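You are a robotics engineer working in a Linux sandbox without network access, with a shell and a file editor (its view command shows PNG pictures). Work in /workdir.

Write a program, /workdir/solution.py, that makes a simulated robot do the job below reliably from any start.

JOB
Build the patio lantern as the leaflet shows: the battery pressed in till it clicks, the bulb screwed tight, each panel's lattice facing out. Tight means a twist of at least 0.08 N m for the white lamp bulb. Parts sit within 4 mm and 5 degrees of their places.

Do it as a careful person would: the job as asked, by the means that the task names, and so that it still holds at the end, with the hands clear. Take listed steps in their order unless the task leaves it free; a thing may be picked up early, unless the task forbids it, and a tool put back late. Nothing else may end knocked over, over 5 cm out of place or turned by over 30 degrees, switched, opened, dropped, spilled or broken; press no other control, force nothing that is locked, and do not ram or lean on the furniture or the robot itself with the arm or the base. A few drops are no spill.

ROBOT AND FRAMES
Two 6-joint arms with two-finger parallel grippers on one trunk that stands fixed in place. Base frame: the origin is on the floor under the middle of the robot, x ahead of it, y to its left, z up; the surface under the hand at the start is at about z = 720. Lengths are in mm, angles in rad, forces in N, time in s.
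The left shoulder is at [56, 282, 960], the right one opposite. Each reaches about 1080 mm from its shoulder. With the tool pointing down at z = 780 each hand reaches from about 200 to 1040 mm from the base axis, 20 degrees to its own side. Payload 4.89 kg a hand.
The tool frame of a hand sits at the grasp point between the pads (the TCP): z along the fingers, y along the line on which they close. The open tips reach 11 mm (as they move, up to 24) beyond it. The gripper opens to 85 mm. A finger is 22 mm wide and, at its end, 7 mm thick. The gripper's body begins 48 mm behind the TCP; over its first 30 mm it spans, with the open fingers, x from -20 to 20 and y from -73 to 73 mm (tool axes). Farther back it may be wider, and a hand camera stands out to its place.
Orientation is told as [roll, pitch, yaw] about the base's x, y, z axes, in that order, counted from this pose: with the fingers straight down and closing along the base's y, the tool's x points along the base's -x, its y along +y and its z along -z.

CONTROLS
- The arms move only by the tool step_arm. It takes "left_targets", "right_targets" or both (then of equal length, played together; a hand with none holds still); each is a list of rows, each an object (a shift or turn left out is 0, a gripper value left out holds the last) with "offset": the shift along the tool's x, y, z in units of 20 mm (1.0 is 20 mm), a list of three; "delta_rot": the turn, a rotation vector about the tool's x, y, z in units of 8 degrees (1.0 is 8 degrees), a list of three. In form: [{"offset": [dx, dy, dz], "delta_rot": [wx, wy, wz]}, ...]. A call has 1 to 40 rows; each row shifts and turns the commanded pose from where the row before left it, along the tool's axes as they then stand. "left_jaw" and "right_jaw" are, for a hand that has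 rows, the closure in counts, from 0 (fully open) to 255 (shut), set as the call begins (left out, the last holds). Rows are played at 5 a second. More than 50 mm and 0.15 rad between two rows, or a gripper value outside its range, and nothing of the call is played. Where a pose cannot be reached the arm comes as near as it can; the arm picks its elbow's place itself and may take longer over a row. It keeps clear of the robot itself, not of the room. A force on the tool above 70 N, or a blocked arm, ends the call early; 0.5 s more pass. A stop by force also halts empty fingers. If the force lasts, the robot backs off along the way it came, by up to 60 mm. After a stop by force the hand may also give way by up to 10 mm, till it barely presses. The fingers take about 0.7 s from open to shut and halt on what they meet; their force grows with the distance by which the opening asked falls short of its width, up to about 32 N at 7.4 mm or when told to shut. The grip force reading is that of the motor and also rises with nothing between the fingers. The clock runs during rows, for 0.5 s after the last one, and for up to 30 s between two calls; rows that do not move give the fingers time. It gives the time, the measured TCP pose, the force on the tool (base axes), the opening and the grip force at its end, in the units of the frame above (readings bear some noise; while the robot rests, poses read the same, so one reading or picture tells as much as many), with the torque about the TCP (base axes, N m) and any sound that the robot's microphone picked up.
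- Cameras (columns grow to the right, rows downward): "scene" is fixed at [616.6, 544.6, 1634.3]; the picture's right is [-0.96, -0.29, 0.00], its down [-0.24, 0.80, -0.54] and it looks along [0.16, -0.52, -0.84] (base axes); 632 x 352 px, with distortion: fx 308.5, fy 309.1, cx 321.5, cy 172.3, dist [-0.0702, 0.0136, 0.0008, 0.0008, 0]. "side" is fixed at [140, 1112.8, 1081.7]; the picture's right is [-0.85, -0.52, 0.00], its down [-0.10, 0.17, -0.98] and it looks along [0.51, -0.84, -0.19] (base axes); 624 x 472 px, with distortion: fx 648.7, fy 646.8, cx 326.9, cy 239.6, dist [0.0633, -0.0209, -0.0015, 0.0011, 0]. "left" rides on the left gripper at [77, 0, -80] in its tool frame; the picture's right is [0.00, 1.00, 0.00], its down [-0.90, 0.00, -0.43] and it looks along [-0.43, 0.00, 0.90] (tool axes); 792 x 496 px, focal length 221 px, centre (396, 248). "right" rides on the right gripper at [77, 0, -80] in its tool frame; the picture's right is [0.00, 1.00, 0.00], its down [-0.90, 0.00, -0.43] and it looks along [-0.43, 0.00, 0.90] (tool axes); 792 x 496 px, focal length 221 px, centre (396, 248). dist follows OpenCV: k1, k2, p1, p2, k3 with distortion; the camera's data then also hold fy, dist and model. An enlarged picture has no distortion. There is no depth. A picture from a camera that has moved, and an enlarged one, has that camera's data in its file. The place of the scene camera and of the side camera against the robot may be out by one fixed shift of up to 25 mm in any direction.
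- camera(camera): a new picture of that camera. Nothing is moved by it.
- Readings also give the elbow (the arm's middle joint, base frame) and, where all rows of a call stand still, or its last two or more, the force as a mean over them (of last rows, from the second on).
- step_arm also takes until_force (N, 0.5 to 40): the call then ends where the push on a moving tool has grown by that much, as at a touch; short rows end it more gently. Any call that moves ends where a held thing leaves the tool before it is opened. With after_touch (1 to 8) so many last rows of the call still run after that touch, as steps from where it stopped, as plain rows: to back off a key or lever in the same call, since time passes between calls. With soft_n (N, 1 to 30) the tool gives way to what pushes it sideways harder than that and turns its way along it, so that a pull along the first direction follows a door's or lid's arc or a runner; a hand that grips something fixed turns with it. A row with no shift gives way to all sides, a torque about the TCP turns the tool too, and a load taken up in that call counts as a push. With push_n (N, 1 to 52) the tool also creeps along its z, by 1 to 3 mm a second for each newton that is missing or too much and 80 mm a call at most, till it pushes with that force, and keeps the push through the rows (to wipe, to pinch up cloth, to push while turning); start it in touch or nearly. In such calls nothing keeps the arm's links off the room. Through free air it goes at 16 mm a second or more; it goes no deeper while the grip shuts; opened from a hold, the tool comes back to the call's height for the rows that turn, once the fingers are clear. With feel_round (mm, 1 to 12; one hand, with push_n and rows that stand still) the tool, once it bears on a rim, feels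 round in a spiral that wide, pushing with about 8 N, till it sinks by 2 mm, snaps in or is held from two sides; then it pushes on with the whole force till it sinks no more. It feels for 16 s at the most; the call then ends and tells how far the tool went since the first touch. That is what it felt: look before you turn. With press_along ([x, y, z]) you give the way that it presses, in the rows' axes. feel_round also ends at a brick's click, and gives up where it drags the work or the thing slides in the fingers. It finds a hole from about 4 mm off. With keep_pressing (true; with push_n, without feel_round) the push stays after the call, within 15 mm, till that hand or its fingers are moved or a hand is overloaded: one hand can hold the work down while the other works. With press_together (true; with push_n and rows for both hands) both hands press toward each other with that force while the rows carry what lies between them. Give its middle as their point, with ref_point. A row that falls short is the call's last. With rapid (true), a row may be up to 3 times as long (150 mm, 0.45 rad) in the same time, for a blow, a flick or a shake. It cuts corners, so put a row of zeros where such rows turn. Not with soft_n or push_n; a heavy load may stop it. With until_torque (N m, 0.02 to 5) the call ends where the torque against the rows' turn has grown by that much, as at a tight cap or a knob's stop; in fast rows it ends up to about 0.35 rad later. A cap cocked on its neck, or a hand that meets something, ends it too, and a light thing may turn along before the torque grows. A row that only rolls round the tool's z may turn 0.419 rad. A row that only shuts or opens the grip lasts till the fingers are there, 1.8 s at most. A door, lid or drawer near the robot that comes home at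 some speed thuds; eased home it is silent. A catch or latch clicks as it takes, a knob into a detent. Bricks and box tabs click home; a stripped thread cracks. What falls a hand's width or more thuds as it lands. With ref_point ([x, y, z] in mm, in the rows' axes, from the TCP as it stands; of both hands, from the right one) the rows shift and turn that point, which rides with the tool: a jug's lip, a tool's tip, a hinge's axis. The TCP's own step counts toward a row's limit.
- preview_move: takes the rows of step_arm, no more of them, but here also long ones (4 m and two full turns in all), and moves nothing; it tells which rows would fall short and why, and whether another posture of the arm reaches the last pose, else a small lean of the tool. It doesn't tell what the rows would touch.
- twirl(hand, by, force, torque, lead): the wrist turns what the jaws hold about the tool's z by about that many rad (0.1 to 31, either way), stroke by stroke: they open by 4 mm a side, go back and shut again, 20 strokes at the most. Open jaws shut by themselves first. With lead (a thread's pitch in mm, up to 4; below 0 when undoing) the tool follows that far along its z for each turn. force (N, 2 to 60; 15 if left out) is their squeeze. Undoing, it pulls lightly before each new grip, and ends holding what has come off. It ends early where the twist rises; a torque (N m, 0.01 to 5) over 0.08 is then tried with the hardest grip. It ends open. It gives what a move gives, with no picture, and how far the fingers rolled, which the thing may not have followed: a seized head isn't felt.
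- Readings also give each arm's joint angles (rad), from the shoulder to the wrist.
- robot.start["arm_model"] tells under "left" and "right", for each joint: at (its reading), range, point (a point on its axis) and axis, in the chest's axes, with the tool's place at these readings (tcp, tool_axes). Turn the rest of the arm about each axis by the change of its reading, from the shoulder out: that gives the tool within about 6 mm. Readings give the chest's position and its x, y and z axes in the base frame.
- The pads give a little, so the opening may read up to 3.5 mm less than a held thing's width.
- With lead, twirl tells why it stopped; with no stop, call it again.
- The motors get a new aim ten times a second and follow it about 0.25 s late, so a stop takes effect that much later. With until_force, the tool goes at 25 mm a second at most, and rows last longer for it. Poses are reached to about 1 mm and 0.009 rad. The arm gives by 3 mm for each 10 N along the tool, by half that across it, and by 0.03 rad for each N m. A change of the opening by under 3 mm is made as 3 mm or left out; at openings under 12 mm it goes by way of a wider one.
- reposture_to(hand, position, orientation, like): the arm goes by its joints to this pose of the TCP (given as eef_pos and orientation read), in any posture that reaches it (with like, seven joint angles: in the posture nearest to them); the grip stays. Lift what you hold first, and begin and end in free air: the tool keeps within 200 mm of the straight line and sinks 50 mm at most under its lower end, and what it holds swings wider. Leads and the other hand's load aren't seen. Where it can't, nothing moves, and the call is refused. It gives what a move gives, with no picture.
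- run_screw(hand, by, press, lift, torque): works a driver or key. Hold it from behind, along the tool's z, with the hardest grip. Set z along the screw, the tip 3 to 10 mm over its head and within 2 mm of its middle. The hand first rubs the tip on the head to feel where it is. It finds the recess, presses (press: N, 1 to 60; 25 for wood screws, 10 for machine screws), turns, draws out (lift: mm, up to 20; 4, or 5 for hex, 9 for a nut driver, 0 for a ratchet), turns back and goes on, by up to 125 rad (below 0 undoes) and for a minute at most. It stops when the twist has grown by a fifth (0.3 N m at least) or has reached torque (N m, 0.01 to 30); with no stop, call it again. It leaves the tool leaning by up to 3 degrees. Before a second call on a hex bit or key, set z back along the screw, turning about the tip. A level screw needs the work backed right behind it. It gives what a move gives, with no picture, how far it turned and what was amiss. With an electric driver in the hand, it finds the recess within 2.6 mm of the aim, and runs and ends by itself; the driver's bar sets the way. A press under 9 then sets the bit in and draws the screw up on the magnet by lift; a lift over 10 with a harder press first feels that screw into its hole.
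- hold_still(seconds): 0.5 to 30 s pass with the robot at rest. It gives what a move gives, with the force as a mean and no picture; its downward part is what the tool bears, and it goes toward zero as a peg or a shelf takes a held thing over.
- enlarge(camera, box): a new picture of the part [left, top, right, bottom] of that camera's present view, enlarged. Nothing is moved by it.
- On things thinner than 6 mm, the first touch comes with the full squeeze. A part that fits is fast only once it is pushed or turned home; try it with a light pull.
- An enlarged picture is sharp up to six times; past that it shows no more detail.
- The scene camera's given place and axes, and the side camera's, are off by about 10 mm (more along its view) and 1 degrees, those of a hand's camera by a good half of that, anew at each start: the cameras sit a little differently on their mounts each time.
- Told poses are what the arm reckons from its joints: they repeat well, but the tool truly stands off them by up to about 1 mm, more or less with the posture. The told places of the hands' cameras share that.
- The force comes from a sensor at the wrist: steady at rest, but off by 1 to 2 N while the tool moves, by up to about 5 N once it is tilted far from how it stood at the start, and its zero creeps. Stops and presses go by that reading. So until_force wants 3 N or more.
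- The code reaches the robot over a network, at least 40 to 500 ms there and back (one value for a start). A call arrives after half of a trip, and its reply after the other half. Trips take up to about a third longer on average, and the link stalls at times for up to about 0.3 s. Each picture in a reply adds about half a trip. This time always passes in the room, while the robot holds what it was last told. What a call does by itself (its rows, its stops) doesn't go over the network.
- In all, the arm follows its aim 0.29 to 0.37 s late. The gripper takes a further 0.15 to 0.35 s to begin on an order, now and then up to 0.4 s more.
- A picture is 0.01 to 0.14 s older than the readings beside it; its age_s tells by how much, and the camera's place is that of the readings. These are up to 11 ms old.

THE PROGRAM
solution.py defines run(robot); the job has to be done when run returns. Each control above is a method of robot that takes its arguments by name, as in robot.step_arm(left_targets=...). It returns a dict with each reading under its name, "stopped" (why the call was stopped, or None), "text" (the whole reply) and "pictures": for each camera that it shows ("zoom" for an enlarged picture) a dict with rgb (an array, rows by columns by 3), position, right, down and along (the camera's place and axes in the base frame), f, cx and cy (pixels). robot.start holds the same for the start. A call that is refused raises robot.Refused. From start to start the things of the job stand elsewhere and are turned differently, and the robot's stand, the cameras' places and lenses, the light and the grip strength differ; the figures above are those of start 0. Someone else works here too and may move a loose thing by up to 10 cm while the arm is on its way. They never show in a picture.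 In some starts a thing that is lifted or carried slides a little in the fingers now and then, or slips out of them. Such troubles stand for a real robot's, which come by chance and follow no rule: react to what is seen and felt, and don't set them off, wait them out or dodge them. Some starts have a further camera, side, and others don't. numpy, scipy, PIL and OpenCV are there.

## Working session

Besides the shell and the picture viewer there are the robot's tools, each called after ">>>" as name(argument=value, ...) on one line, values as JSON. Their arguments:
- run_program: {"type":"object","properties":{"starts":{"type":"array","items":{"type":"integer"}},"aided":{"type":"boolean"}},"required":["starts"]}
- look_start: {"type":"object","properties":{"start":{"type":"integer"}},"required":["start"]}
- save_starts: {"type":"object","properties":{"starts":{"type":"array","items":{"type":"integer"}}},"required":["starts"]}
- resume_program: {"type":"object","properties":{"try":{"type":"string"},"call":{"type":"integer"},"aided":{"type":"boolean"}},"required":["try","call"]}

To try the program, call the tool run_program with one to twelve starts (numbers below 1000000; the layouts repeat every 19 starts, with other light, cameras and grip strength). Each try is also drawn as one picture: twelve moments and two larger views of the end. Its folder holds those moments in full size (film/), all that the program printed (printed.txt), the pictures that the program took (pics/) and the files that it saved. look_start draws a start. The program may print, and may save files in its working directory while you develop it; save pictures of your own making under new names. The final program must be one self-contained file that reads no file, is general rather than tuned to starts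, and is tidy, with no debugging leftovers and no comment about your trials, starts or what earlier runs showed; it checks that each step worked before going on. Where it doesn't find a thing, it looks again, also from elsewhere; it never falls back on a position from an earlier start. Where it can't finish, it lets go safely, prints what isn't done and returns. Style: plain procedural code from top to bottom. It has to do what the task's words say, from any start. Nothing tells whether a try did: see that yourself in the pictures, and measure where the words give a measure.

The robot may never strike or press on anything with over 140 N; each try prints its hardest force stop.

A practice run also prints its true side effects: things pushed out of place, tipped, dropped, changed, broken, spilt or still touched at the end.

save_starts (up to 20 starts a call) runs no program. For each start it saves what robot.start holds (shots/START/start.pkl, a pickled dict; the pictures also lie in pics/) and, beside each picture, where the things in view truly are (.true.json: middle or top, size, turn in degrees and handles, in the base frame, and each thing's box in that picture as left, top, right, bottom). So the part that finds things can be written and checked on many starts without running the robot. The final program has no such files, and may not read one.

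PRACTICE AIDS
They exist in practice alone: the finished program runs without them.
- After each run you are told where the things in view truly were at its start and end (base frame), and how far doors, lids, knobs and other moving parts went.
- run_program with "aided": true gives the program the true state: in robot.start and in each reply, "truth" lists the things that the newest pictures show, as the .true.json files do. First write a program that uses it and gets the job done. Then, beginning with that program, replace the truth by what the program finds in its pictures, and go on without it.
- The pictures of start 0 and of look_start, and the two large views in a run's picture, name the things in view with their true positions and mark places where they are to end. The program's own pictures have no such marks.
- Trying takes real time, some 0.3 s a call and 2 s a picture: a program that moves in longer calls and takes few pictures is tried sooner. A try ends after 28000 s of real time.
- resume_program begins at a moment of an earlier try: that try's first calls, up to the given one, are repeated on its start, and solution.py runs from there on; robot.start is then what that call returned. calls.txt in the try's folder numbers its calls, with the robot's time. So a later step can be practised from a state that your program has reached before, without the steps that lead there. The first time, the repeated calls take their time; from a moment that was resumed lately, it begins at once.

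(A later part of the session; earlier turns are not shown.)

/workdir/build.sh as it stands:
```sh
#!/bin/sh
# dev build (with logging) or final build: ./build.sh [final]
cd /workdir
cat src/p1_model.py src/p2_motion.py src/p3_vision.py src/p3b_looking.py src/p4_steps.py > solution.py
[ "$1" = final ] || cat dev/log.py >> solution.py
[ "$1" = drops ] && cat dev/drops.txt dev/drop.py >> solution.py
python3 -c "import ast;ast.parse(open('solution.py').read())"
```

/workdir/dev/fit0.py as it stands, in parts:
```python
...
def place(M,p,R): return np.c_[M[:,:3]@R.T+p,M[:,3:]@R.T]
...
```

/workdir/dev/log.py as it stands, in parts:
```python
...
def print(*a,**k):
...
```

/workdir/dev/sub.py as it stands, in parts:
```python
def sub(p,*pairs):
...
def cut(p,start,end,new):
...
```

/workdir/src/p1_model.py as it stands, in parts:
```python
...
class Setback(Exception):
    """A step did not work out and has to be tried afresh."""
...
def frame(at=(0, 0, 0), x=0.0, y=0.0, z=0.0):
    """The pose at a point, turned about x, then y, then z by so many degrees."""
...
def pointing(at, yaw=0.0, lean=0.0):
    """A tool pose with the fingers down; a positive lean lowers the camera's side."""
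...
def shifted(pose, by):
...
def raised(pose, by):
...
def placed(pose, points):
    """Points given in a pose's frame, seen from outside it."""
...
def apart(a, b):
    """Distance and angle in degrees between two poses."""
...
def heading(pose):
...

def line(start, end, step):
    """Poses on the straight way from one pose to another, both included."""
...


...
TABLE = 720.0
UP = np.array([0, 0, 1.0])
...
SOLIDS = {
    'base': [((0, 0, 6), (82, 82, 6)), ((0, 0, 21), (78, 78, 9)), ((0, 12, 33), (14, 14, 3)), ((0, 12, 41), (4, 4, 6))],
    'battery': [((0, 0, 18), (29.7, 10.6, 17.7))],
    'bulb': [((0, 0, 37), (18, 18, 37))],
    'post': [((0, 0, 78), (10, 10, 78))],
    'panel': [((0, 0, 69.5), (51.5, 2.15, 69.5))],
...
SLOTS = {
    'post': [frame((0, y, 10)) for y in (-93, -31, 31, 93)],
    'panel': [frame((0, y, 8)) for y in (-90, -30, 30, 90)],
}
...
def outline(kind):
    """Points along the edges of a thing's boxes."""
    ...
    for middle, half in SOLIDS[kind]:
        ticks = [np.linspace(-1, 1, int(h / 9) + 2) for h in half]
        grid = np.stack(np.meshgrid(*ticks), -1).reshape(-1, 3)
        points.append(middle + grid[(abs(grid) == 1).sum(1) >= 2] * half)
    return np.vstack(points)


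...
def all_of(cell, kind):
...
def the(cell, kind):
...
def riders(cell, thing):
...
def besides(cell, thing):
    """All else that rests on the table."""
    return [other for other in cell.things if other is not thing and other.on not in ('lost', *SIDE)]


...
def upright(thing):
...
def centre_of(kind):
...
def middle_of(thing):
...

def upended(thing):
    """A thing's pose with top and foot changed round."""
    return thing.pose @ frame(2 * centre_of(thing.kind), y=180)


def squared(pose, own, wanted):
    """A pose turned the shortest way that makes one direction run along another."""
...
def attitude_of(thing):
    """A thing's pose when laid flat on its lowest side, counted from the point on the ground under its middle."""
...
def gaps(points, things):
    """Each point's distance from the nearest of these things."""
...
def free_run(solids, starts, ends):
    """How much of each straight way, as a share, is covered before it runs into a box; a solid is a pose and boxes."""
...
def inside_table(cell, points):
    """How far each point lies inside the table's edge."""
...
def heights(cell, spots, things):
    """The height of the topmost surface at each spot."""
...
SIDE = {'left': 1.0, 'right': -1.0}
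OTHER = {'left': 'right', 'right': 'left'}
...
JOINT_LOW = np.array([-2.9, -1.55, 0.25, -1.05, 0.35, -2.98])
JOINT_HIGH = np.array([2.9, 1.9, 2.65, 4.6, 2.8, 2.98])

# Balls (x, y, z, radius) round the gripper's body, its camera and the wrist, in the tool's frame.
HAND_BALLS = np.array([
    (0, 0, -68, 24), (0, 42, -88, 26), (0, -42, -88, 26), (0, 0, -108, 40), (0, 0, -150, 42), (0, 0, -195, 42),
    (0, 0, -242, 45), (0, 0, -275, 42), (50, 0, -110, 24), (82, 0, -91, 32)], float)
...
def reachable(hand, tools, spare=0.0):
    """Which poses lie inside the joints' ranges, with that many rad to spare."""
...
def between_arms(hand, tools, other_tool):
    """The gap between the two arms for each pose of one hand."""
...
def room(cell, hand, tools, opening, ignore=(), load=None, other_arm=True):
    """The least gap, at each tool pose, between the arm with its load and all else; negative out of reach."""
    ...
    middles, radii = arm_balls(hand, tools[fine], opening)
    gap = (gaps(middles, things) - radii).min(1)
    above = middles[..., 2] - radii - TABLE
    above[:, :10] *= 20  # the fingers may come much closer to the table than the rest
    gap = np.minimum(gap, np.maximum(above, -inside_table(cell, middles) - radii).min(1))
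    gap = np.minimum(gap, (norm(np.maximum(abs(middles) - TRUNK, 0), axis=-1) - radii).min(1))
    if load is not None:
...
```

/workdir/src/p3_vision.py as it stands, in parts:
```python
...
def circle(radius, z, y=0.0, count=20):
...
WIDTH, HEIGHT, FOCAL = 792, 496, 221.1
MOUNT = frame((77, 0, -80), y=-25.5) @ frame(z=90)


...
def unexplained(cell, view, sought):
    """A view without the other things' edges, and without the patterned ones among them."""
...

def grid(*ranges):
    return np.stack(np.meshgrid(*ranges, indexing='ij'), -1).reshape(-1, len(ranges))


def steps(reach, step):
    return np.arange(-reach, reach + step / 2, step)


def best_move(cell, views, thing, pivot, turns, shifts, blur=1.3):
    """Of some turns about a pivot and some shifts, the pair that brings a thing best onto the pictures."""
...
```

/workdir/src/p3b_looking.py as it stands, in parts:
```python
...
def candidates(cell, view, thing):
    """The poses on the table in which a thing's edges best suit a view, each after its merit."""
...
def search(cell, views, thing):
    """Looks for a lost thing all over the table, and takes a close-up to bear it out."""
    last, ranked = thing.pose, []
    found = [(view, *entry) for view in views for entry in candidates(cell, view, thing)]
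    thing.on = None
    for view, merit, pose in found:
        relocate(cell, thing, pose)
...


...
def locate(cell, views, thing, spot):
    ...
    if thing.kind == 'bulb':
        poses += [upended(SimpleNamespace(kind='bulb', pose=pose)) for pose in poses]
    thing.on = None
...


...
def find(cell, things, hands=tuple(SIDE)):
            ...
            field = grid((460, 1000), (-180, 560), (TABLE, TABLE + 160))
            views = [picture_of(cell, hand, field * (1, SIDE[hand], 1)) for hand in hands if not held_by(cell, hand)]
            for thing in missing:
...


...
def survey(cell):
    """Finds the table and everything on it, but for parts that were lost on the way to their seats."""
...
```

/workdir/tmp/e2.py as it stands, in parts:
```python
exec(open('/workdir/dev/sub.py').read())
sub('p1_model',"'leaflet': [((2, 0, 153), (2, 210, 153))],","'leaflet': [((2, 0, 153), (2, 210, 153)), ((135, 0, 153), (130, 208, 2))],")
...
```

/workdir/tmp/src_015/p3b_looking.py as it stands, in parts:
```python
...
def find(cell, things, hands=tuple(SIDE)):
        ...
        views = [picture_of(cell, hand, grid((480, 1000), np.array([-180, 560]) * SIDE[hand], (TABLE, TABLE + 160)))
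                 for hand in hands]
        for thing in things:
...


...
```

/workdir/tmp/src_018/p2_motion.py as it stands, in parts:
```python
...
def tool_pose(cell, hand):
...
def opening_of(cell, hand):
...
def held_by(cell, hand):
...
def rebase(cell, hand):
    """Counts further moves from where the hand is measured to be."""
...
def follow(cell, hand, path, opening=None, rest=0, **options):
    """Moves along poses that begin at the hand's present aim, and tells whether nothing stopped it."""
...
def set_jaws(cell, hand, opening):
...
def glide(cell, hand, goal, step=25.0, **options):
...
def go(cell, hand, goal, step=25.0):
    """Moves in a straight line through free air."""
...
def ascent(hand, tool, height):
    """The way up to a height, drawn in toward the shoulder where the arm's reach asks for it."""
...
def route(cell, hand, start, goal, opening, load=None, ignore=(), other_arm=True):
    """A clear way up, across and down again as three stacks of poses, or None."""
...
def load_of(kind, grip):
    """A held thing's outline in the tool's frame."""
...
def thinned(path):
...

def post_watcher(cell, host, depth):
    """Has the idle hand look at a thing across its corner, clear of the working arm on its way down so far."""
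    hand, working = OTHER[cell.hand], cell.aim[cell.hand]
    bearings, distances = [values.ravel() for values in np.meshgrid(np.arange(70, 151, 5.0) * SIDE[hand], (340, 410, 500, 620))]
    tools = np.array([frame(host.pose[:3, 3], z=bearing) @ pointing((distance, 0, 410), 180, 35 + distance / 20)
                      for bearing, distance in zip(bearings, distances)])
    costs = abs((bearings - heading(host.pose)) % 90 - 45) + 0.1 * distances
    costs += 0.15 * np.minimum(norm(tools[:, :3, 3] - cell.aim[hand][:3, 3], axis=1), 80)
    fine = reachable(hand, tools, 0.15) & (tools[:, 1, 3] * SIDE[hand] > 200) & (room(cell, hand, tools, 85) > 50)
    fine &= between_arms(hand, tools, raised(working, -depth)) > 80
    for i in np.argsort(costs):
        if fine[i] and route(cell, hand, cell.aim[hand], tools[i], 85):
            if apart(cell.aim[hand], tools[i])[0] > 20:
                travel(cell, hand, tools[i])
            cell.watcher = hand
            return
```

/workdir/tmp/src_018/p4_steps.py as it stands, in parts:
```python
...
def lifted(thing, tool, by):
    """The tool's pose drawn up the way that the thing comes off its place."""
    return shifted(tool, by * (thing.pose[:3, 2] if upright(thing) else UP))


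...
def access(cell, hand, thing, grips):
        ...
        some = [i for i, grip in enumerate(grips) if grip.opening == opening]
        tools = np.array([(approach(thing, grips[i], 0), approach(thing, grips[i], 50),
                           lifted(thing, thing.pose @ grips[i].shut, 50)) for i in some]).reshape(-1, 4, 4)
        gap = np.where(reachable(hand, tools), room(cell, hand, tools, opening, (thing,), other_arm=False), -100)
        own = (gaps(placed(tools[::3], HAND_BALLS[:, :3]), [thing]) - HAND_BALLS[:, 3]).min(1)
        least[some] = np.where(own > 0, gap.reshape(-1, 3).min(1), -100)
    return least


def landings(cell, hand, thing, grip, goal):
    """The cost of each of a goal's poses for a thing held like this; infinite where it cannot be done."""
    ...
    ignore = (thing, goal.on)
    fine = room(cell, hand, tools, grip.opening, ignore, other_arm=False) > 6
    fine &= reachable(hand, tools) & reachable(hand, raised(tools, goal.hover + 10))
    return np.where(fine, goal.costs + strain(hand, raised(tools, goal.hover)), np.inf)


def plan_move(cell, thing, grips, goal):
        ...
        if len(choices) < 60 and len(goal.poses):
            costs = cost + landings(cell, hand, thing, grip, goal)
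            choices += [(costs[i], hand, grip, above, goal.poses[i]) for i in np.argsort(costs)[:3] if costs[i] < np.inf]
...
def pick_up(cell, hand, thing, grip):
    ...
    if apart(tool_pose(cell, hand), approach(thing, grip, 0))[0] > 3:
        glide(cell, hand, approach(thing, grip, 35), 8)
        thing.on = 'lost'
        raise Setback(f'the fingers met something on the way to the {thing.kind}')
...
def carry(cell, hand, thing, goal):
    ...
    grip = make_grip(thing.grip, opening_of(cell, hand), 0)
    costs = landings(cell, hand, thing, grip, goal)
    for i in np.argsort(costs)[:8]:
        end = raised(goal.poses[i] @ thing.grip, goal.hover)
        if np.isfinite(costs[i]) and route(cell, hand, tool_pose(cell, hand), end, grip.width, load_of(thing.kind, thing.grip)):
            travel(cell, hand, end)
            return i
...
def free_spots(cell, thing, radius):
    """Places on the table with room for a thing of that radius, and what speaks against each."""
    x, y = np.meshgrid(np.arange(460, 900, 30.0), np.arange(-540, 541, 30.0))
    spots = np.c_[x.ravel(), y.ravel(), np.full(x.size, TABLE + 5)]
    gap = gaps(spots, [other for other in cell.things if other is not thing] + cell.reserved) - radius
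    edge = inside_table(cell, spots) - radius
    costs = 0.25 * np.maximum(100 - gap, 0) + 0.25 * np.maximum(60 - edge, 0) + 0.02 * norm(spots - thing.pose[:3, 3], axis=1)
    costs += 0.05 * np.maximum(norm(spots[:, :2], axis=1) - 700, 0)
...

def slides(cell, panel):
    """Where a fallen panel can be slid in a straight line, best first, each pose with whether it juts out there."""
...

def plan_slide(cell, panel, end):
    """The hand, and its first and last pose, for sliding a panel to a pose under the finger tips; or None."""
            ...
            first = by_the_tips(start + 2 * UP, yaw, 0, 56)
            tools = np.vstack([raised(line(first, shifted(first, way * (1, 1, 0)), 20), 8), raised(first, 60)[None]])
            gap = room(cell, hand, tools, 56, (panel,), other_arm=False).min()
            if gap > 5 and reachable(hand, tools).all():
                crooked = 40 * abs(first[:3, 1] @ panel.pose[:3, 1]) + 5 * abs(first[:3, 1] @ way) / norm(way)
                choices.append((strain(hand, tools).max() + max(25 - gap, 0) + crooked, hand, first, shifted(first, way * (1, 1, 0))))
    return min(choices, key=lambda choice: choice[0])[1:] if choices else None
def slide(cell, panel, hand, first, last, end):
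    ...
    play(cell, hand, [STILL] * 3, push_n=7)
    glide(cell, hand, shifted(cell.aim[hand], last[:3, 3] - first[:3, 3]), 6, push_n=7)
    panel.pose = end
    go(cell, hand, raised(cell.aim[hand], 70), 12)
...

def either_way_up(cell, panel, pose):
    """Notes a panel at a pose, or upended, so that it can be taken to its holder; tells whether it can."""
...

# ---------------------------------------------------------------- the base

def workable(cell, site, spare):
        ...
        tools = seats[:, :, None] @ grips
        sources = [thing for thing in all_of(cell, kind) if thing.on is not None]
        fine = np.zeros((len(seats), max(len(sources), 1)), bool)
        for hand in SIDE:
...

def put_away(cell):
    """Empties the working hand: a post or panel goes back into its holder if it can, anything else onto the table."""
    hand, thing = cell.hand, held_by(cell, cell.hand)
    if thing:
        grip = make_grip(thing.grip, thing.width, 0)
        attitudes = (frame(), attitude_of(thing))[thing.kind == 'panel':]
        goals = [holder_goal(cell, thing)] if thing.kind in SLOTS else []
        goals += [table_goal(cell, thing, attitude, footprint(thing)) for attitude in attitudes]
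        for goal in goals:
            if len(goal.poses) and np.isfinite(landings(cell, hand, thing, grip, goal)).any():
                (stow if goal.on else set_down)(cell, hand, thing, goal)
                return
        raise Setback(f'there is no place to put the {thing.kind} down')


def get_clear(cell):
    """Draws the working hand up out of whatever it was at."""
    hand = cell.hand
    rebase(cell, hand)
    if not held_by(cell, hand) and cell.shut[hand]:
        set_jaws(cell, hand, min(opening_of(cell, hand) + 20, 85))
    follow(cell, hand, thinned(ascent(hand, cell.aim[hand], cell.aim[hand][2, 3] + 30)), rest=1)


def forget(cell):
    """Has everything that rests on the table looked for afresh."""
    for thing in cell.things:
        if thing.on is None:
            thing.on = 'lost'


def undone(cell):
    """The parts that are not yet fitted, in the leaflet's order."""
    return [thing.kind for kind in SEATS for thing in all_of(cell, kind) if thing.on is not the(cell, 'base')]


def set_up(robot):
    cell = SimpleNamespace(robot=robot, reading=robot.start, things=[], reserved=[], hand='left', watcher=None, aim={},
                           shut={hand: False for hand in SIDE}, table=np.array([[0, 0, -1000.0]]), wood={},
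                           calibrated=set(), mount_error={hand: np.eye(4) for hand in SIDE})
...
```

```bash
cd /workdir && cp -r src tmp/src_018b && cat dev/sub.py && cat dev/log.py && cat dev/drop.py dev/drops.txt && cat dev/t_search.py && cat dev/t_site.py
```

```text
def sub(p,*pairs):
    p='/workdir/src/'+p+'.py' if '/' not in p else p
    s=open(p).read()
    for a,b in zip(pairs[::2],pairs[1::2]):
        assert s.count(a)>=1,(p,a)
        s=s.replace(a,b)
    open(p,'w').write(s)
def cut(p,start,end,new):
    p='/workdir/src/'+p+'.py'; s=open(p).read(); i=s.index(start); j=s.index(end,i) if end else len(s)
    open(p,'w').write(s[:i]+new+s[j:])

# ======== dev: logging wrapper
import pickle, traceback
np.set_printoptions(precision=1,suppress=True,linewidth=170)
NAMES={'base':'lantern base','battery':'green battery pack','bulb':'white lamp bulb','post':'grooved post','panel':'lattice panel','roof':'lantern roof','post holder':'post holder','panel holder':'panel holder','leaflet':'leaflet'}
HALF={'base':23.5,'battery':18,'bulb':37,'post':78,'panel':69.5,'roof':28,'post holder':17,'panel holder':14}
_LOG=[]; _TXT=open('trace.txt','w'); _CELL=[None]
def _say(*a): print(*a,file=_TXT,flush=True)
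class _Spy:
    def __init__(s,r): s.r=r; s.start=r.start; s.Refused=r.Refused; s.n=0
    def __getattr__(s,name):
        f=getattr(s.r,name)
        def g(**kw):
            r=f(**kw); s.n+=1; _keep(r)
            import inspect
            st='/'.join([x.function for x in inspect.stack(0)[1:12][::-1] if x.function not in('play','g','<lambda>','run','<module>','_run','_run_module_as_main','_run_code','install_next','follow')][-3:])
            ex=[l for l in r['text'].split('\n') if l and not l.startswith(('left_','right_','chest','time_s','left joints','right joints','truth'))]
            if 'time_s' in r and name not in('camera','enlarge'):
                h=kw.get('hand') or ('left' if 'left_targets' in kw else 'right')
                opts={k:v for k,v in kw.items() if 'targets' not in k}
                e=''
                c=_CELL[0]
                if c and r.get('truth'):
                    th=held_by(c,h)
                    if th:
                        T=frame(r[h+'_eef_pos'],*np.degrees(r[h+'_orientation']))@frame(y=180); P=T@inv(th.grip); m=(P@[0,0,HALF[th.kind],1])[:3]
                        tt=sorted([t for t in r['truth'] if t['name']==NAMES[th.kind]],key=lambda t:norm(t['centre']-m))
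                        if tt: e=f"HELD {th.kind} d={T[:3,:3].T@(tt[0]['centre']-m)} tilt={tt[0]['tilt']}/{np.degrees(np.arccos(min(P[2,2],1))):.0f}"
                _say(s.n,f"t={r['time_s']:.0f}",h[0],st,len(kw.get(h+'_targets',[])),opts or '',np.array(r[h+'_eef_pos']),'F',np.array(r[h+'_force']),'o',r[h+'_opening'],e,ex or '')
            else: _say(s.n,st,name,kw)
            return r
        return g
_run=run; _take=take_reading
def take_reading(cell,reply):
    _CELL[0]=cell; return _take(cell,reply)
_route=route; _NR=[0]
def _state(cell):
    import copy
    return copy.deepcopy(SimpleNamespace(**{k:({a:b for a,b in v.items() if a not in('pictures','arm_model','text')} if k=='reading' else v) for k,v in vars(cell).items() if k!='robot'}))
def route(cell,*a):
    r=_route(cell,*a)
    if r is None and _NR[0]<6 and len(a)<=5:
        _NR[0]+=1; pickle.dump((_state(cell),a),open(f'route{_NR[0]}.pkl','wb'))
    return r
_print=print
def print(*a,**k):
    _print(*a,**k)
    if 'file' not in k: _print('>>>',*a,file=_TXT,flush=True)
def run(robot):
    try: _run(_Spy(robot))
    finally:
        if _LOG: pickle.dump(_LOG,open('log.pkl','wb'))

# perception logging: every picture with the state before it
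_TRUTH={}; _SHOTS=[]
def _keep(r):
    for t in r.get('truth',[]):
        _TRUTH.setdefault(t['name'],[]); L=_TRUTH[t['name']]
        if t['name'] in ('grooved post','lattice panel'): L[:]=[x for x in L if norm(np.subtract(x['centre'],t['centre']))>12][-8:]+[t]
        else: L[:]=[t]
def _err(thing):
    L=_TRUTH.get(NAMES[thing.kind])
    if not L: return 'no truth'
    m=(thing.pose@[0,0,HALF.get(thing.kind,0),1])[:3]
    t=min(L,key=lambda t:norm(t['centre']-m)); c=np.array(t['centre'],float)
    if thing.kind=='leaflet': m=m+96*thing.pose[:3,0]*[1,1,0]/norm(thing.pose[:2,0])+[0,0,133]
    if t['tilt']>60: e=(np.degrees(np.arctan2(thing.pose[1,2],thing.pose[0,2]))-t['yaw']-(-90 if thing.kind=='battery' else 90)+180)%360-180
    else:
        per={'base':360,'panel':360,'bulb':1e-9,'battery':180}.get(thing.kind,90); e=(heading(thing.pose)-t['yaw']+per/2)%per-per/2
    return f"d={m-c} yaw={e:.1f} tilt={np.degrees(np.arccos(min(thing.pose[2,2],1))):.1f}/{t['tilt']}"
def report(cell):
    for h in SIDE: _say(h,'mount',cell.mount_error[h][:3,3],np.round(np.degrees(Rotation.from_matrix(cell.mount_error[h][:3,:3]).as_rotvec()),2).tolist())
    for t in cell.things:
        if t.on is None or t.on=='lost': _say(' ',t.kind,t.on or _err(t))
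        else: _say(' ',t.kind,_err(t))
if 'view_from' in globals():
    _view_from=view_from
    def view_from(cell,hand,picture):
        v=_view_from(cell,hand,picture); v.n=cell.robot.n
        pickle.dump((_state(cell),hand,picture,dict(_TRUTH)),open(f'v{v.n:04d}.pkl','wb'))
        return v
    _refine=refine
    def refine(cell,views,movers):
        r=_refine(cell,views,movers)
        import inspect
        if not {'search','look_round'}&{x.function for x in inspect.stack(0)[1:8]}:
            for m,a in zip(movers,r): _say('      fit',[v.n for v in views],m[0].kind,f'{a:.2f}',_err(m[0]))
        return r
    _rwr=right_way_round
    def right_way_round(cell,view,thing):
        a=_rwr(cell,view,thing); _say('      cand',view.n,thing.kind,f'{a:.2f}',_err(thing)); return a
    _survey=survey
    def survey(cell):
        lost=any(t.on=='lost' for t in cell.things); _survey(cell)
        if lost: report(cell)
    _lv=lattice_vote
    def lattice_vote(cell,view,panel):
        r=_lv(cell,view,panel); _say('      vote',view.n,panel.number,r); return r
    _sm=solve_mount
    def solve_mount(*a):
        r=_sm(*a); _say('      mount',r[0][:3,3],np.round(np.degrees(Rotation.from_matrix(r[0][:3,:3]).as_rotvec()),2).tolist(),f'worst {r[2]:.2f}'); return r

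    _mt=map_table
    def map_table(cell):
        _mt(cell); E=cell.table; E=E[np.argsort(np.arctan2(E[:,1],E[:,0]))]
        _say('      table',np.array([np.linalg.solve(np.array([a[:2],b[:2]]),-np.array([a[2],b[2]])) for a,b in zip(E,np.roll(E,1,0))]).round().tolist())
    _lr=look_round
    def look_round(cell,thing):
        import time; t=time.process_time(); _lr(cell,thing); _say('      look_round',thing.kind,thing.on,thing.pose[:3,3],thing.pose[:3,2]*10,_err(thing),f'cpu {time.process_time()-t:.0f}')

# ======== dev: rehearsed drops
import os, re as _re
_START=int(_re.search(r'start(\d+)',os.getcwd())[1]); _PLAN=dict(_DROPS.get(_START,{})); _PICKS={}; _ARMED=[None]; _rng=np.random.default_rng(_START)
_close_on=close_on
def close_on(cell,hand,thing,grip):
    _close_on(cell,hand,thing,grip)
    key=thing.kind if thing.kind not in SLOTS else thing.number
    _PICKS[key]=_PICKS.get(key,0)+1; _ARMED[0]=None; todo=_PLAN.get(thing.kind,[])
    if todo and (thing.kind not in SLOTS or _PICKS[key]==1):
        when=todo.pop(0)
        if when: _ARMED[0]=(thing,when,cell.aim[hand][:3,3].copy())
_follow=follow
def follow(cell,hand,path,opening=None,rest=0,**o):
    a=_ARMED[0]
    if a and held_by(cell,hand) is a[0]:
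        thing,when,at=a; rise=path[:,2,3]-at[2]; far=norm(path[:,:2,3]-at[:2],axis=1); k=None
        if when>1 and rise[-1]>=when and rise[0]<when:
            k=int(np.argmax(rise>=when)); t=(when-rise[k-1])/(rise[k]-rise[k-1]); path=np.vstack([path[:k],shifted(path[k],(t-1)*(path[k,:3,3]-path[k-1,:3,3]))[None]])
        elif when<=1 and abs(far[-1]-far[0])>60:
            k=max(1,int(round(when*(len(path)-1)))); path=path[:k+1]
        if k:
            _ARMED[0]=None; _follow(cell,hand,path); _say('>>> DROP',thing.kind,when)
            cell.robot.step_arm(**{hand+'_targets':[STILL]*3,hand+'_jaw':int(255*(1-min(thing.width+9,85)/85))})
            return play(cell,hand,[STILL]*4,0)
    return _follow(cell,hand,path,opening,rest,**o)

_DROPS={13:{'panel':[35,45,35,45]},14:{'panel':[45,30,60,40]},15:{'panel':[60,40,45,50]},16:{'panel':[50,60,30,40]},17:{'panel':[100,0,90,0]},18:{'panel':[.5,0,.3,0]},7:{'panel':[0,.6,0,1]},
0:{'battery':[0,50],'bulb':[50,0,50],'post':[40,60,100,.5],'roof':[60]},19+1:{'battery':[100,0,.5],'bulb':[0,50],'post':[60,45,0,1],'roof':[.4]},19+2:{'battery':[0,1],'bulb':[0,100],'post':[50,.4,80,0],'roof':[1]},
19+3:{'bulb':[0,1],'post':[70,50,.7,35]},19+4:{'battery':[.5],'bulb':[.5],'post':[100,0,60,60]}}
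exec(open('/workdir/dev/vu.py').read())
import re
for d in sorted(glob.glob(f'runs/{sys.argv[1]}_*'))[int(sys.argv[2])::2]:
    R=d.split('/')[1]; txt=open(d+'/trace.txt').read()
    ns=[int(n) for n in re.findall(r'(\d+) survey/find/picture_of',txt)[:2]]
    (c,v0),(_,v1)=[shot(R,n) for n in ns]; T=v1.truth
    cv=[shot(R,int(n)) for n in re.findall(r'(\d+) \S*map_table camera',txt)[-2:]]
    c.table=ConvexHull(cv2.approxPolyDP(cv2.convexHull(np.float32(np.vstack([table_seen(c,v) for _,v in cv]))),3,True)[:,0]).equations
    for t in c.things:
        if t.kind=='panel': t.pose=SLOTS['panel'][t.number-11]@LEAN['panel']
    out=R; t0=time.time()
    for t in [t for t in c.things if t.on=='lost']:
        found=[(v,*e) for v in (v0,v1) for e in candidates(c,v,t)]; t.on=None; r=[]
        for v,m,P in found:
            relocate(c,t,P); right_way_round(c,v,t); h,n=edges_met(c,[v],t); a=h/(n+20); mid=middle_of(t)+(96*0 if t.kind!='leaflet' else 0)
            if t.kind=='leaflet': mid=t.pose[:3,3]+(96,0,0)
            ok=norm((mid-T[NAMES[t.kind]][0]['centre'])[:2])<(7 if t.kind!='leaflet' else 25); r.append((m+a,a,ok,v.hand,t.pose))
        r.sort(key=lambda e:-e[0]); good=[e for e in r if e[2]]; bad=[e for e in r if not e[2]]
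        out+=f" | {t.kind[:6]} {len({e[3] for e in good})} {good[0][0] if good else 0:.2f}/{bad[0][0] if bad else 0:.2f}"+('' if r[0][2] else ' XXX')
        relocate(c,t,(good or r)[0][4])
    print(out,f'{time.time()-t0:.0f}s',flush=True)
exec(open('/workdir/dev/vu.py').read()); exec(open('/workdir/src/p4_steps.py').read())
f=sorted(glob.glob('runs/017_start7/v0*.pkl'))[-1]; c,v=shot('017_start7',int(f[-8:-4]))
for t in c.things:
    if t.on=='lost': t.on=None
b=the(c,'base')
for t in c.things[:7]: print(t.kind,t.pose[:3,3],heading(t.pose))
for dy in range(90,-91,-30):
    row=''
    for dx in range(-240,31,15):
        s=shifted(b.pose,(dx,dy,0)); rim=placed(s,outline('base'))
        row+=f"{int(gaps(rim,fixtures(c)).min()):3d}{'w' if workable(c,s,.14) else 'v' if workable(c,s,.06) else '.'}{'t' if inside_table(c,rim).min()>14 else '.'} "
    print(dy,row)
```

```bash
cd /workdir && cat > tmp/e1.py <<'EOF'
exec(open('/workdir/dev/sub.py').read())
sub('p4_steps',
"""        sources = [thing for thing in all_of(cell, kind) if thing.on is not None]
""","""        sources = riders(cell, the(cell, kind + ' holder')) if kind in SLOTS else []
""",
'''    """The tool's pose drawn up the way that the thing comes off its place."""
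    return shifted(tool, by * (thing.pose[:3, 2] if upright(thing) else UP))
''','''    """The tool's pose when it has drawn a thing up; one that leans in its slot is set straight on the way."""
    if upright(thing):
        foot = thing.pose @ frame((0, 0, 9))
        tool = squared(foot, foot[:3, 2], UP) @ inv(foot) @ tool
    return raised(tool, by)
''',
'''        tools = np.array([(approach(thing, grips[i], 0), approach(thing, grips[i], 50),
                           lifted(thing, thing.pose @ grips[i].shut, 50)) for i in some]).reshape(-1, 4, 4)
        gap = np.where(reachable(hand, tools), room(cell, hand, tools, opening, (thing,), other_arm=False), -100)
        own = (gaps(placed(tools[::3], HAND_BALLS[:, :3]), [thing]) - HAND_BALLS[:, 3]).min(1)
        least[some] = np.where(own > 0, gap.reshape(-1, 3).min(1), -100)
''','''        tools = np.array([[approach(thing, grips[i], by) for by in (0, 25, 50)]
                          + [lifted(thing, thing.pose @ grips[i].shut, 50)] for i in some]).reshape(-1, 4, 4)
        gap = np.where(reachable(hand, tools), room(cell, hand, tools, opening, (thing,), other_arm=False), -100)
        own = (gaps(placed(tools[::4], HAND_BALLS[:, :3]), [thing]) - HAND_BALLS[:, 3]).min(1)
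        least[some] = np.where(own > 0, gap.reshape(-1, 4).min(1), -100)
''',
"def landings(cell, hand, thing, grip, goal):","def landings(cell, hand, thing, grip, goal, spare=0.0):",
"""    fine = room(cell, hand, tools, grip.opening, ignore, other_arm=False) > 6
    fine &= reachable(hand, tools) & reachable(hand, raised(tools, goal.hover + 10))
""","""    fine = room(cell, hand, tools, grip.opening, ignore, other_arm=False) > 4 + 50 * spare
    fine &= reachable(hand, tools, spare) & reachable(hand, raised(tools, goal.hover + 10), spare)
""",
"costs = cost + landings(cell, hand, thing, grip, goal)","costs = cost + landings(cell, hand, thing, grip, goal, 0.04)",
"glide(cell, hand, approach(thing, grip, 35), 8)\n        thing.on","glide(cell, hand, approach(thing, grip, 50), 8)\n        thing.on",
"""    costs = landings(cell, hand, thing, grip, goal)
    for i in np.argsort(costs)[:8]:
        end = raised(goal.poses[i] @ thing.grip, goal.hover)
        if np.isfinite(costs[i]) and route(cell, hand, tool_pose(cell, hand), end, grip.width, load_of(thing.kind, thing.grip)):
""","""    costs, load = landings(cell, hand, thing, grip, goal), load_of(thing.kind, thing.grip)
    for i in np.argsort(costs)[:8]:
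        end = raised(goal.poses[i] @ thing.grip, goal.hover)
        if np.isfinite(costs[i]) and route(cell, hand, cell.aim[hand], end, grip.width, load, other_arm=False):
""",
"0.25 * np.maximum(60 - edge, 0)","0.15 * np.maximum(120 - edge, 0)",
)
cut('p4_steps','def slides(','def plan_slide(','''def slides_to_edge(cell, panel):
    """The poses in which a panel juts out farthest when slid straight onto, or over, the top that it rests on."""
    others, middle, rim = besides(cell, panel), middle_of(panel), placed(panel.pose, outline('panel'))
    tops = heights(cell, rim, others)
    level = max(tops[tops < rim[:, 2] + 5], default=TABLE)
    laid = shifted(attitude_of(panel), middle * (1, 1, 0) + level * UP)
    footing, found = middle + circle(18, 0, count=12)[:, :3], []
    for bearing in range(0, 360, 15) if level < TABLE + 40 else ():
        ways = np.arange(0, 520, 4.0)[:, None] * frame(z=bearing)[:3, 0]
        clear = np.minimum.accumulate(gaps(placed(laid, outline('panel')) + ways[:, None] + 6 * UP, others).min(1) > 2)
        under = heights(cell, (footing + ways[:, None]).reshape(-1, 3), others).reshape(len(ways), -1)
        borne = (abs(under - level) < 2).all(1)
        brinks = np.flatnonzero(np.diff(borne))[:2 - borne[0]]
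        found += [ways[i] for i in brinks + ~borne[brinks] if i > 2 and clear[i]]
    return [shifted(laid, way) for way in sorted(found, key=norm)]


def slides_into_open(cell, panel):
    """The poses on the open table to which a panel can be slid straight, those with a free way to the front first."""
    others, middle, rim = besides(cell, panel), middle_of(panel), placed(panel.pose, outline('panel'))
    reaches, found = np.arange(12, 520, 4.0)[:, None], []
    for bearing in range(0, 360, 15):
        ways = reaches * frame(z=bearing)[:3, 0]
        clear = np.minimum.accumulate(gaps(rim + ways[:, None] + 6 * UP, others).min(1) > 2)
        for way in ways[clear][7::5]:
            pose = shifted(attitude_of(panel), (middle + way) * (1, 1, 0) + TABLE * UP)
            points = placed(pose, outline('panel'))
            gap = min(gaps(points, others).min(), inside_table(cell, points).min() + 20)
            blocked = gaps(points - reaches[::5, None] * (1, 0, 0), others).min() < 10
            if gap > 20:
                found.append((0.4 * norm(way) + 0.2 * pose[0, 3] - min(gap, 70) + 200 * blocked, pose))
    return [pose for _, pose in sorted(found, key=lambda entry: entry[0])]


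''')
sub('p4_steps',
"""            tools = np.vstack([raised(line(first, shifted(first, way * (1, 1, 0)), 20), 8), raised(first, 60)[None]])
""","""            last = shifted(first, way * (1, 1, 0))
            tools = np.vstack([raised(line(first, last, 20), 8 + max(way[2], 0)), raised(first, 60)[None]])
""",
"crooked, hand, first, shifted(first, way * (1, 1, 0))))","crooked, hand, first, last))",
"""    glide(cell, hand, shifted(cell.aim[hand], last[:3, 3] - first[:3, 3]), 6, push_n=7)
""","""    glide(cell, hand, shifted(cell.aim[hand], last[:3, 3] - first[:3, 3]), 6 if apart(panel.pose, end)[1] < 3 else 3, push_n=7)
""")
cut('p4_steps','def either_way_up(','# ---------------------------------------------------------------- the base','''def fit_to_stow(cell, panel, pose):
    """That pose of a panel, or the upended one, from which it could be taken to its holder; or None."""
    noted, found = panel.pose, None
    for candidate in (pose, upended('panel', pose)):
        panel.pose = candidate
        if found is None and plan_move(cell, panel, face_grips(panel), holder_goal(cell, panel)):
            found = candidate
    panel.pose = noted
    return found


def slide_on(cell, panel):
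    """Slides a lying panel to where it can be taken, or else into the open; tells whether there was a way."""
    for ends, final in ((slides_to_edge(cell, panel), True), (slides_into_open(cell, panel), False)):
        for end in ends:
            plan = plan_slide(cell, panel, end)
            if plan and (not final or fit_to_stow(cell, panel, end) is not None):
                slide(cell, panel, *plan, end)
                return True
    return False


def recover_panel(cell, panel):
    """Gets a fallen panel back into its holder, sliding it till an edge juts out that can be taken by its faces."""
    for _ in range(4):
        pose = fit_to_stow(cell, panel, panel.pose)
        if pose is not None:
            panel.pose = pose
            transfer(cell, panel, face_grips(panel), holder_goal(cell, panel))
            return
        if abs(panel.pose[2, 1]) < 0.75 or not slide_on(cell, panel):
            break
    raise Setback('the panel cannot be got hold of')


''')
sub('p1_model','''def upended(thing):
    """A thing's pose with top and foot changed round."""
    return thing.pose @ frame(2 * centre_of(thing.kind), y=180)''','''def upended(kind, pose):
    """A thing's pose with top and foot changed round."""
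    return pose @ frame(2 * centre_of(kind), y=180)''',
"""    gap = (gaps(middles, things) - radii).min(1)
    above = middles[..., 2] - radii - TABLE
    above[:, :10] *= 20  # the fingers may come much closer to the table than the rest
    gap = np.minimum(gap, np.maximum(above, -inside_table(cell, middles) - radii).min(1))
""","""    beside, above = gaps(middles, things) - radii, middles[..., 2] - radii - TABLE
    beside[:, 10:] -= 3
    above[:, :10] *= 20  # the fingers may come closer to things than the rest may, and much closer to the table
    gap = np.minimum(beside, np.maximum(above, -inside_table(cell, middles) - radii)).min(1)
""")
sub('p3b_looking','upended(thing)','upended(thing.kind, thing.pose)',"upended(SimpleNamespace(kind='bulb', pose=pose))","upended('bulb', pose)",
"""    last, ranked = thing.pose, []
    found = [(view, *entry) for view in views for entry in candidates(cell, view, thing)]
""","""    last, ranked = thing.pose, []
    masked = [unexplained(cell, view, thing) for view in views]
    found = [(view, *entry) for view in masked for entry in candidates(cell, view, thing)]
""",
" for hand in hands if not held_by(cell, hand)]"," for hand in hands]")
sub('p1_model','''    """All else that rests on the table."""
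    return [other for other in cell.things if other is not thing and other.on not in ('lost', *SIDE)]''',
'''    """All else that is known to rest on the table."""
    return [other for other in cell.things if other is not thing and other.on not in ('lost', *SIDE)
            and (other.on is None or other.on.on is None)]''')
cut('p4_steps','def put_away(','def forget(','''def put_away(cell):
    """Empties the working hand: a post or panel goes back into its holder if it can, anything else onto the table."""
    hand, thing = cell.hand, held_by(cell, cell.hand)
    if thing is None:
        return
    attitudes = (frame(), attitude_of(thing))[thing.kind == 'panel':]
    goals = [holder_goal(cell, thing)] if thing.kind in SLOTS and cell.setbacks < 6 else []
    goals += [table_goal(cell, thing, attitude, footprint(thing)) for attitude in attitudes]
    for goal in goals:
        if len(goal.poses) and np.isfinite(landings(cell, hand, thing, make_grip(thing.grip, thing.width, 0), goal)).any():
            (stow if goal.on else set_down)(cell, hand, thing, goal)
            return
    raise Setback(f'there is no place to put the {thing.kind} down')


def unload(cell):
    """Lowers whatever is still held till it bears on something, and lets go."""
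    hand = cell.hand
    if held_by(cell, hand):
        glide(cell, hand, raised(cell.aim[hand], TABLE - cell.aim[hand][2, 3]), 5, until_force=4)
        let_go(cell, hand)


def get_clear(cell):
    """Draws the working hand up out of whatever it was at."""
    hand, thing = cell.hand, held_by(cell, cell.hand)
    rebase(cell, hand)
    if thing is None and cell.shut[hand]:
        set_jaws(cell, hand, min(opening_of(cell, hand) + 20, 85))
    load = load_of(thing.kind, thing.grip) if thing else None
    if room(cell, hand, cell.aim[hand][None], opening_of(cell, hand), load=load, other_arm=False)[0] < 40:
        follow(cell, hand, thinned(ascent(hand, cell.aim[hand], cell.aim[hand][2, 3] + 30)), rest=1)


''')
sub('p4_steps',"hand='left', watcher=None, aim={},","hand='left', watcher=None,\n                           setbacks=0, aim={},")
cut('p4_steps','def run(robot):',None,'''def run(robot):
    cell = set_up(robot)
    while undone(cell) and cell.setbacks < 12:
        try:
            if cell.setbacks:
                get_clear(cell)
            if cell.setbacks in (3, 6, 9):
                forget(cell)
            survey(cell)
            if 'bulb' in undone(cell) and not well_placed(cell, the(cell, 'base').pose, 0.06, 28):
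                put_away(cell)
                place_base(cell)
            install(cell, undone(cell)[0])
            cell.setbacks = 0
        except (Setback, robot.Refused) as trouble:
            print(f'Setback: {trouble}.')
            cell.setbacks += 1
    for step in (get_clear, survey, put_away, unload, lambda cell: park(cell, 'left'), lambda cell: park(cell, 'right')):
        try:
            step(cell)
        except (Setback, robot.Refused) as trouble:
            print(f'Setback: {trouble}.')
    print(f'Not fitted: {", ".join(undone(cell))}.' if undone(cell) else 'The lantern is built.')
''')
cut('p2_motion','def post_watcher(',None,'''def post_watcher(cell, host, depth):
    """Has the idle hand look at a thing across its corner, clear of the working arm on its way down so far."""
    hand, working = OTHER[cell.hand], cell.aim[cell.hand]
    bearings, distances = grid(np.arange(40, 166, 5.0) * SIDE[hand], (340, 410, 500, 620)).T
    tools = np.array([frame(host.pose[:3, 3], z=bearing) @ pointing((distance, 0, 410), 180, 35 + distance / 20)
                      for bearing, distance in zip(bearings, distances)])
    subject = np.vstack([placed(thing.pose, outline(thing.kind)) for thing in (host, held_by(cell, cell.hand))])
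    solids = [(thing.pose, SOLIDS[thing.kind]) for thing in besides(cell, host) if thing.on is not host]
    hidden = np.array([np.mean(free_run(solids, subject, eye) < 1) for eye in (tools @ MOUNT)[:, :3, 3]])
    costs = abs((bearings - heading(host.pose)) % 90 - 45) + 0.1 * distances + 100 * hidden
    costs += 0.15 * np.minimum(norm(tools[:, :3, 3] - cell.aim[hand][:3, 3], axis=1), 80)
    costs += 0.5 * np.maximum(200 - tools[:, 1, 3] * SIDE[hand], 0) + np.maximum(70 - abs(bearings), 0)
    fine = reachable(hand, tools, 0.15) & (room(cell, hand, tools, 85) > 50)
    fine &= between_arms(hand, tools, raised(working, -depth)) > 80
    for i in np.argsort(costs):
        if fine[i] and route(cell, hand, cell.aim[hand], tools[i], 85):
            if apart(cell.aim[hand], tools[i])[0] > 20:
                travel(cell, hand, tools[i])
            cell.watcher = hand
            return
''')
# move grid/steps and MOUNT to the model part
sub('p3_vision','''def grid(*ranges):
    return np.stack(np.meshgrid(*ranges, indexing='ij'), -1).reshape(-1, len(ranges))


def steps(reach, step):
    return np.arange(-reach, reach + step / 2, step)


''','',"MOUNT = frame((77, 0, -80), y=-25.5) @ frame(z=90)\n","")
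sub('p1_model','''def line(start, end, step):''','''def grid(*ranges):
    return np.stack(np.meshgrid(*ranges, indexing='ij'), -1).reshape(-1, len(ranges))


def steps(reach, step):
    return np.arange(-reach, reach + step / 2, step)


def line(start, end, step):''',
"""        ticks = [np.linspace(-1, 1, int(h / 9) + 2) for h in half]
        grid = np.stack(np.meshgrid(*ticks), -1).reshape(-1, 3)
        points.append(middle + grid[(abs(grid) == 1).sum(1) >= 2] * half)
""","""        ticks = grid(*[np.linspace(-1, 1, int(h / 9) + 2) for h in half])
        points.append(middle + ticks[(abs(ticks) == 1).sum(1) >= 2] * half)
""",
"JOINT_HIGH = np.array([2.9, 1.9, 2.65, 4.6, 2.8, 2.98])\n","JOINT_HIGH = np.array([2.9, 1.9, 2.65, 4.6, 2.8, 2.98])\nMOUNT = frame((77, 0, -80), y=-25.5) @ frame(z=90)  # the hand's camera in the tool's frame\n")
sub('p4_steps',"""    x, y = np.meshgrid(np.arange(460, 900, 30.0), np.arange(-540, 541, 30.0))
    spots = np.c_[x.ravel(), y.ravel(), np.full(x.size, TABLE + 5)]
""","""    spots = grid(np.arange(460, 900, 30.0), steps(540, 30.0), [TABLE + 5])
""")
EOF
python3 tmp/e1.py && ./build.sh && cat dev/vu.py && grep -n "outline('base')\[" src/*.py
```

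```text
# offline vision helpers
import sys,pickle,glob,time,json,copy
from PIL import Image
exec(''.join(open(f'/workdir/src/{f}.py').read() for f in ('p1_model','p2_motion','p3_vision','p3b_looking')))
np.set_printoptions(precision=2,suppress=True,linewidth=170)
def overlay(cell,view,things,reach=.8):
    im=np.clip(view.rgb,0,255).astype(np.uint8).copy()
    for t in things:
        e=edges_seen(cell,view,t)
        if not len(e): continue
        _,m,sc=match_edges(view,e,reach)
        for q,mm,s in zip(pixels(view,e[:,:3]),m,sc): cv2.circle(im,(int((q[0]-.5)*8),int((q[1]-.5)*8)),9,(0,255,0) if abs(mm)<.4+.8*s else (255,0,0),-1,cv2.LINE_AA,3)
    return im
def show(ims,cols=2,scale=1.):
    sys.path.insert(0,'/workdir/dev'); from mont import mont; mont(ims,'/workdir/tmp/m.png',cols,scale)
NAMES={'base':'lantern base','battery':'green battery pack','bulb':'white lamp bulb','post':'grooved post','panel':'lattice panel','roof':'lantern roof','post holder':'post holder','panel holder':'panel holder','leaflet':'leaflet'}
def shot(run,n):
    c,h,p,T=pickle.load(open(glob.glob(f'/workdir/runs/{run}')[0]+f'/v{n:04d}.pkl','rb')); v=view_from(c,h,p); v.n=n; v.truth=T
    return c,v
def soft(c,views,t):
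    tot=n=0
    for v in views:
        e=edges_seen(c,v,t)
        if len(e):
            _,m,s=match_edges(v,e,1.2); tot+=np.nansum(np.exp(-.5*(m/(.15+.4*s))**2)); n+=len(e)
    return tot/max(n,1)
def tune(data,setm,p,step,fit,rounds=3):
    def f(p):
        setm(p); r=[]
        for c,vs,t in data:
            keep=[x.pose for x in c.things]; fit(c,vs,t); r.append(soft(c,vs,t))
            for x,P in zip(c.things,keep): x.pose=P
        return np.mean(r)
    best=f(p); print('start',best)
    for r in range(rounds):
        for k in step:
            for d in (1,-1):
                while True:
                    q=dict(p); q[k]+=d*step[k]/2**r; v=f(q)
                    if v>best+1e-4: best,p=v,q
                    else: break
        print(round(best,3),p)
    setm(p); return p
src/p4_steps.py:399:    fixed, rim = fixtures(cell), outline('base')[:64]
```

```bash
cd /workdir && python3 - <<'EOF'
exec(open('/workdir/dev/sub.py').read())
sub('p4_steps',"outline('base')[:64]","outline('base')")
sub('/workdir/dev/t_search.py',"for v in (v0,v1) for e in","for v in [unexplained(c,x,t) for x in (v0,v1)] for e in")
EOF
ls runs | sed 's/_start.*//' | uniq -c | tail -8; (timeout 560 python3 dev/t_search.py 017 0 > tmp/s0.txt 2>&1 &  timeout 560 python3 dev/t_search.py 017 1 > tmp/s1.txt 2>&1; wait); cat tmp/s0.txt tmp/s1.txt
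```

```text
      1 011
     10 012
      2 013
      2 014
      4 015
      1 016
     12 017
     12 018
017_start0 | leafle 2 0.93/0.58 | panel  2 1.15/0.90 | post h 2 1.10/0.86 | roof 2 1.34/0.74 | batter 2 1.21/0.97 | bulb 2 1.23/0.71 121s
017_start10 | leafle 2 1.09/0.75 | panel  2 1.17/0.88 | post h 2 1.12/0.81 | roof 2 1.30/0.79 | batter 2 1.18/0.89 | bulb 2 1.20/0.86 110s
017_start12 | leafle 2 0.94/0.80 | panel  2 1.09/0.87 | post h 2 1.08/0.82 | roof 2 1.35/0.81 | batter 2 1.18/0.88 | bulb 2 1.26/0.68 114s
017_start4 | leafle 2 1.01/0.78 | panel  2 1.18/0.93 | post h 2 1.09/0.84 | roof 2 1.17/0.69 | batter 2 1.18/0.71 | bulb 2 1.10/0.76 102s
017_start1 | leafle 2 0.95/0.59 | panel  2 1.07/0.78 | post h 2 1.10/0.82 | roof 2 1.35/0.76 | batter 2 1.21/0.86 | bulb 2 1.12/0.72 123s
017_start11 | leafle 2 1.12/0.91 | panel  2 1.18/1.02 | post h 2 1.17/0.90 | roof 2 1.32/0.77 | batter 1 1.25/1.03 | bulb 2 1.14/0.82 137s
017_start2 | leafle 2 0.94/0.55 | panel  2 1.12/0.83 | post h 2 1.09/0.84 | roof 2 1.26/0.76 | batter 2 1.23/0.84 | bulb 2 1.15/0.76 109s
017_start5 | leafle 2 1.01/0.57 | panel  2 1.23/0.90 | post h 2 1.01/0.75 | roof 2 1.21/0.72 | batter 2 1.20/0.88 | bulb 2 1.12/0.97 114s
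```

```bash
cd /workdir && ./build.sh drops && cat dev/t2.sh
```

```text
#!/bin/sh
python3 dev/tr.py "$@" | grep -v -E "^(left|right) mount|^ (base|leaflet|panel holder|roof|battery|bulb|post holder) (d=|lost)|travel/settle|look_round/travel|man_lookout/travel|park/travel" | sed -e 's/F \[[^]]*\] //' -e 's/stopped in row/STOP/' -e 's/(left hand): //' -e 's/(right hand): //' | cut -c1-${W:-170}
```

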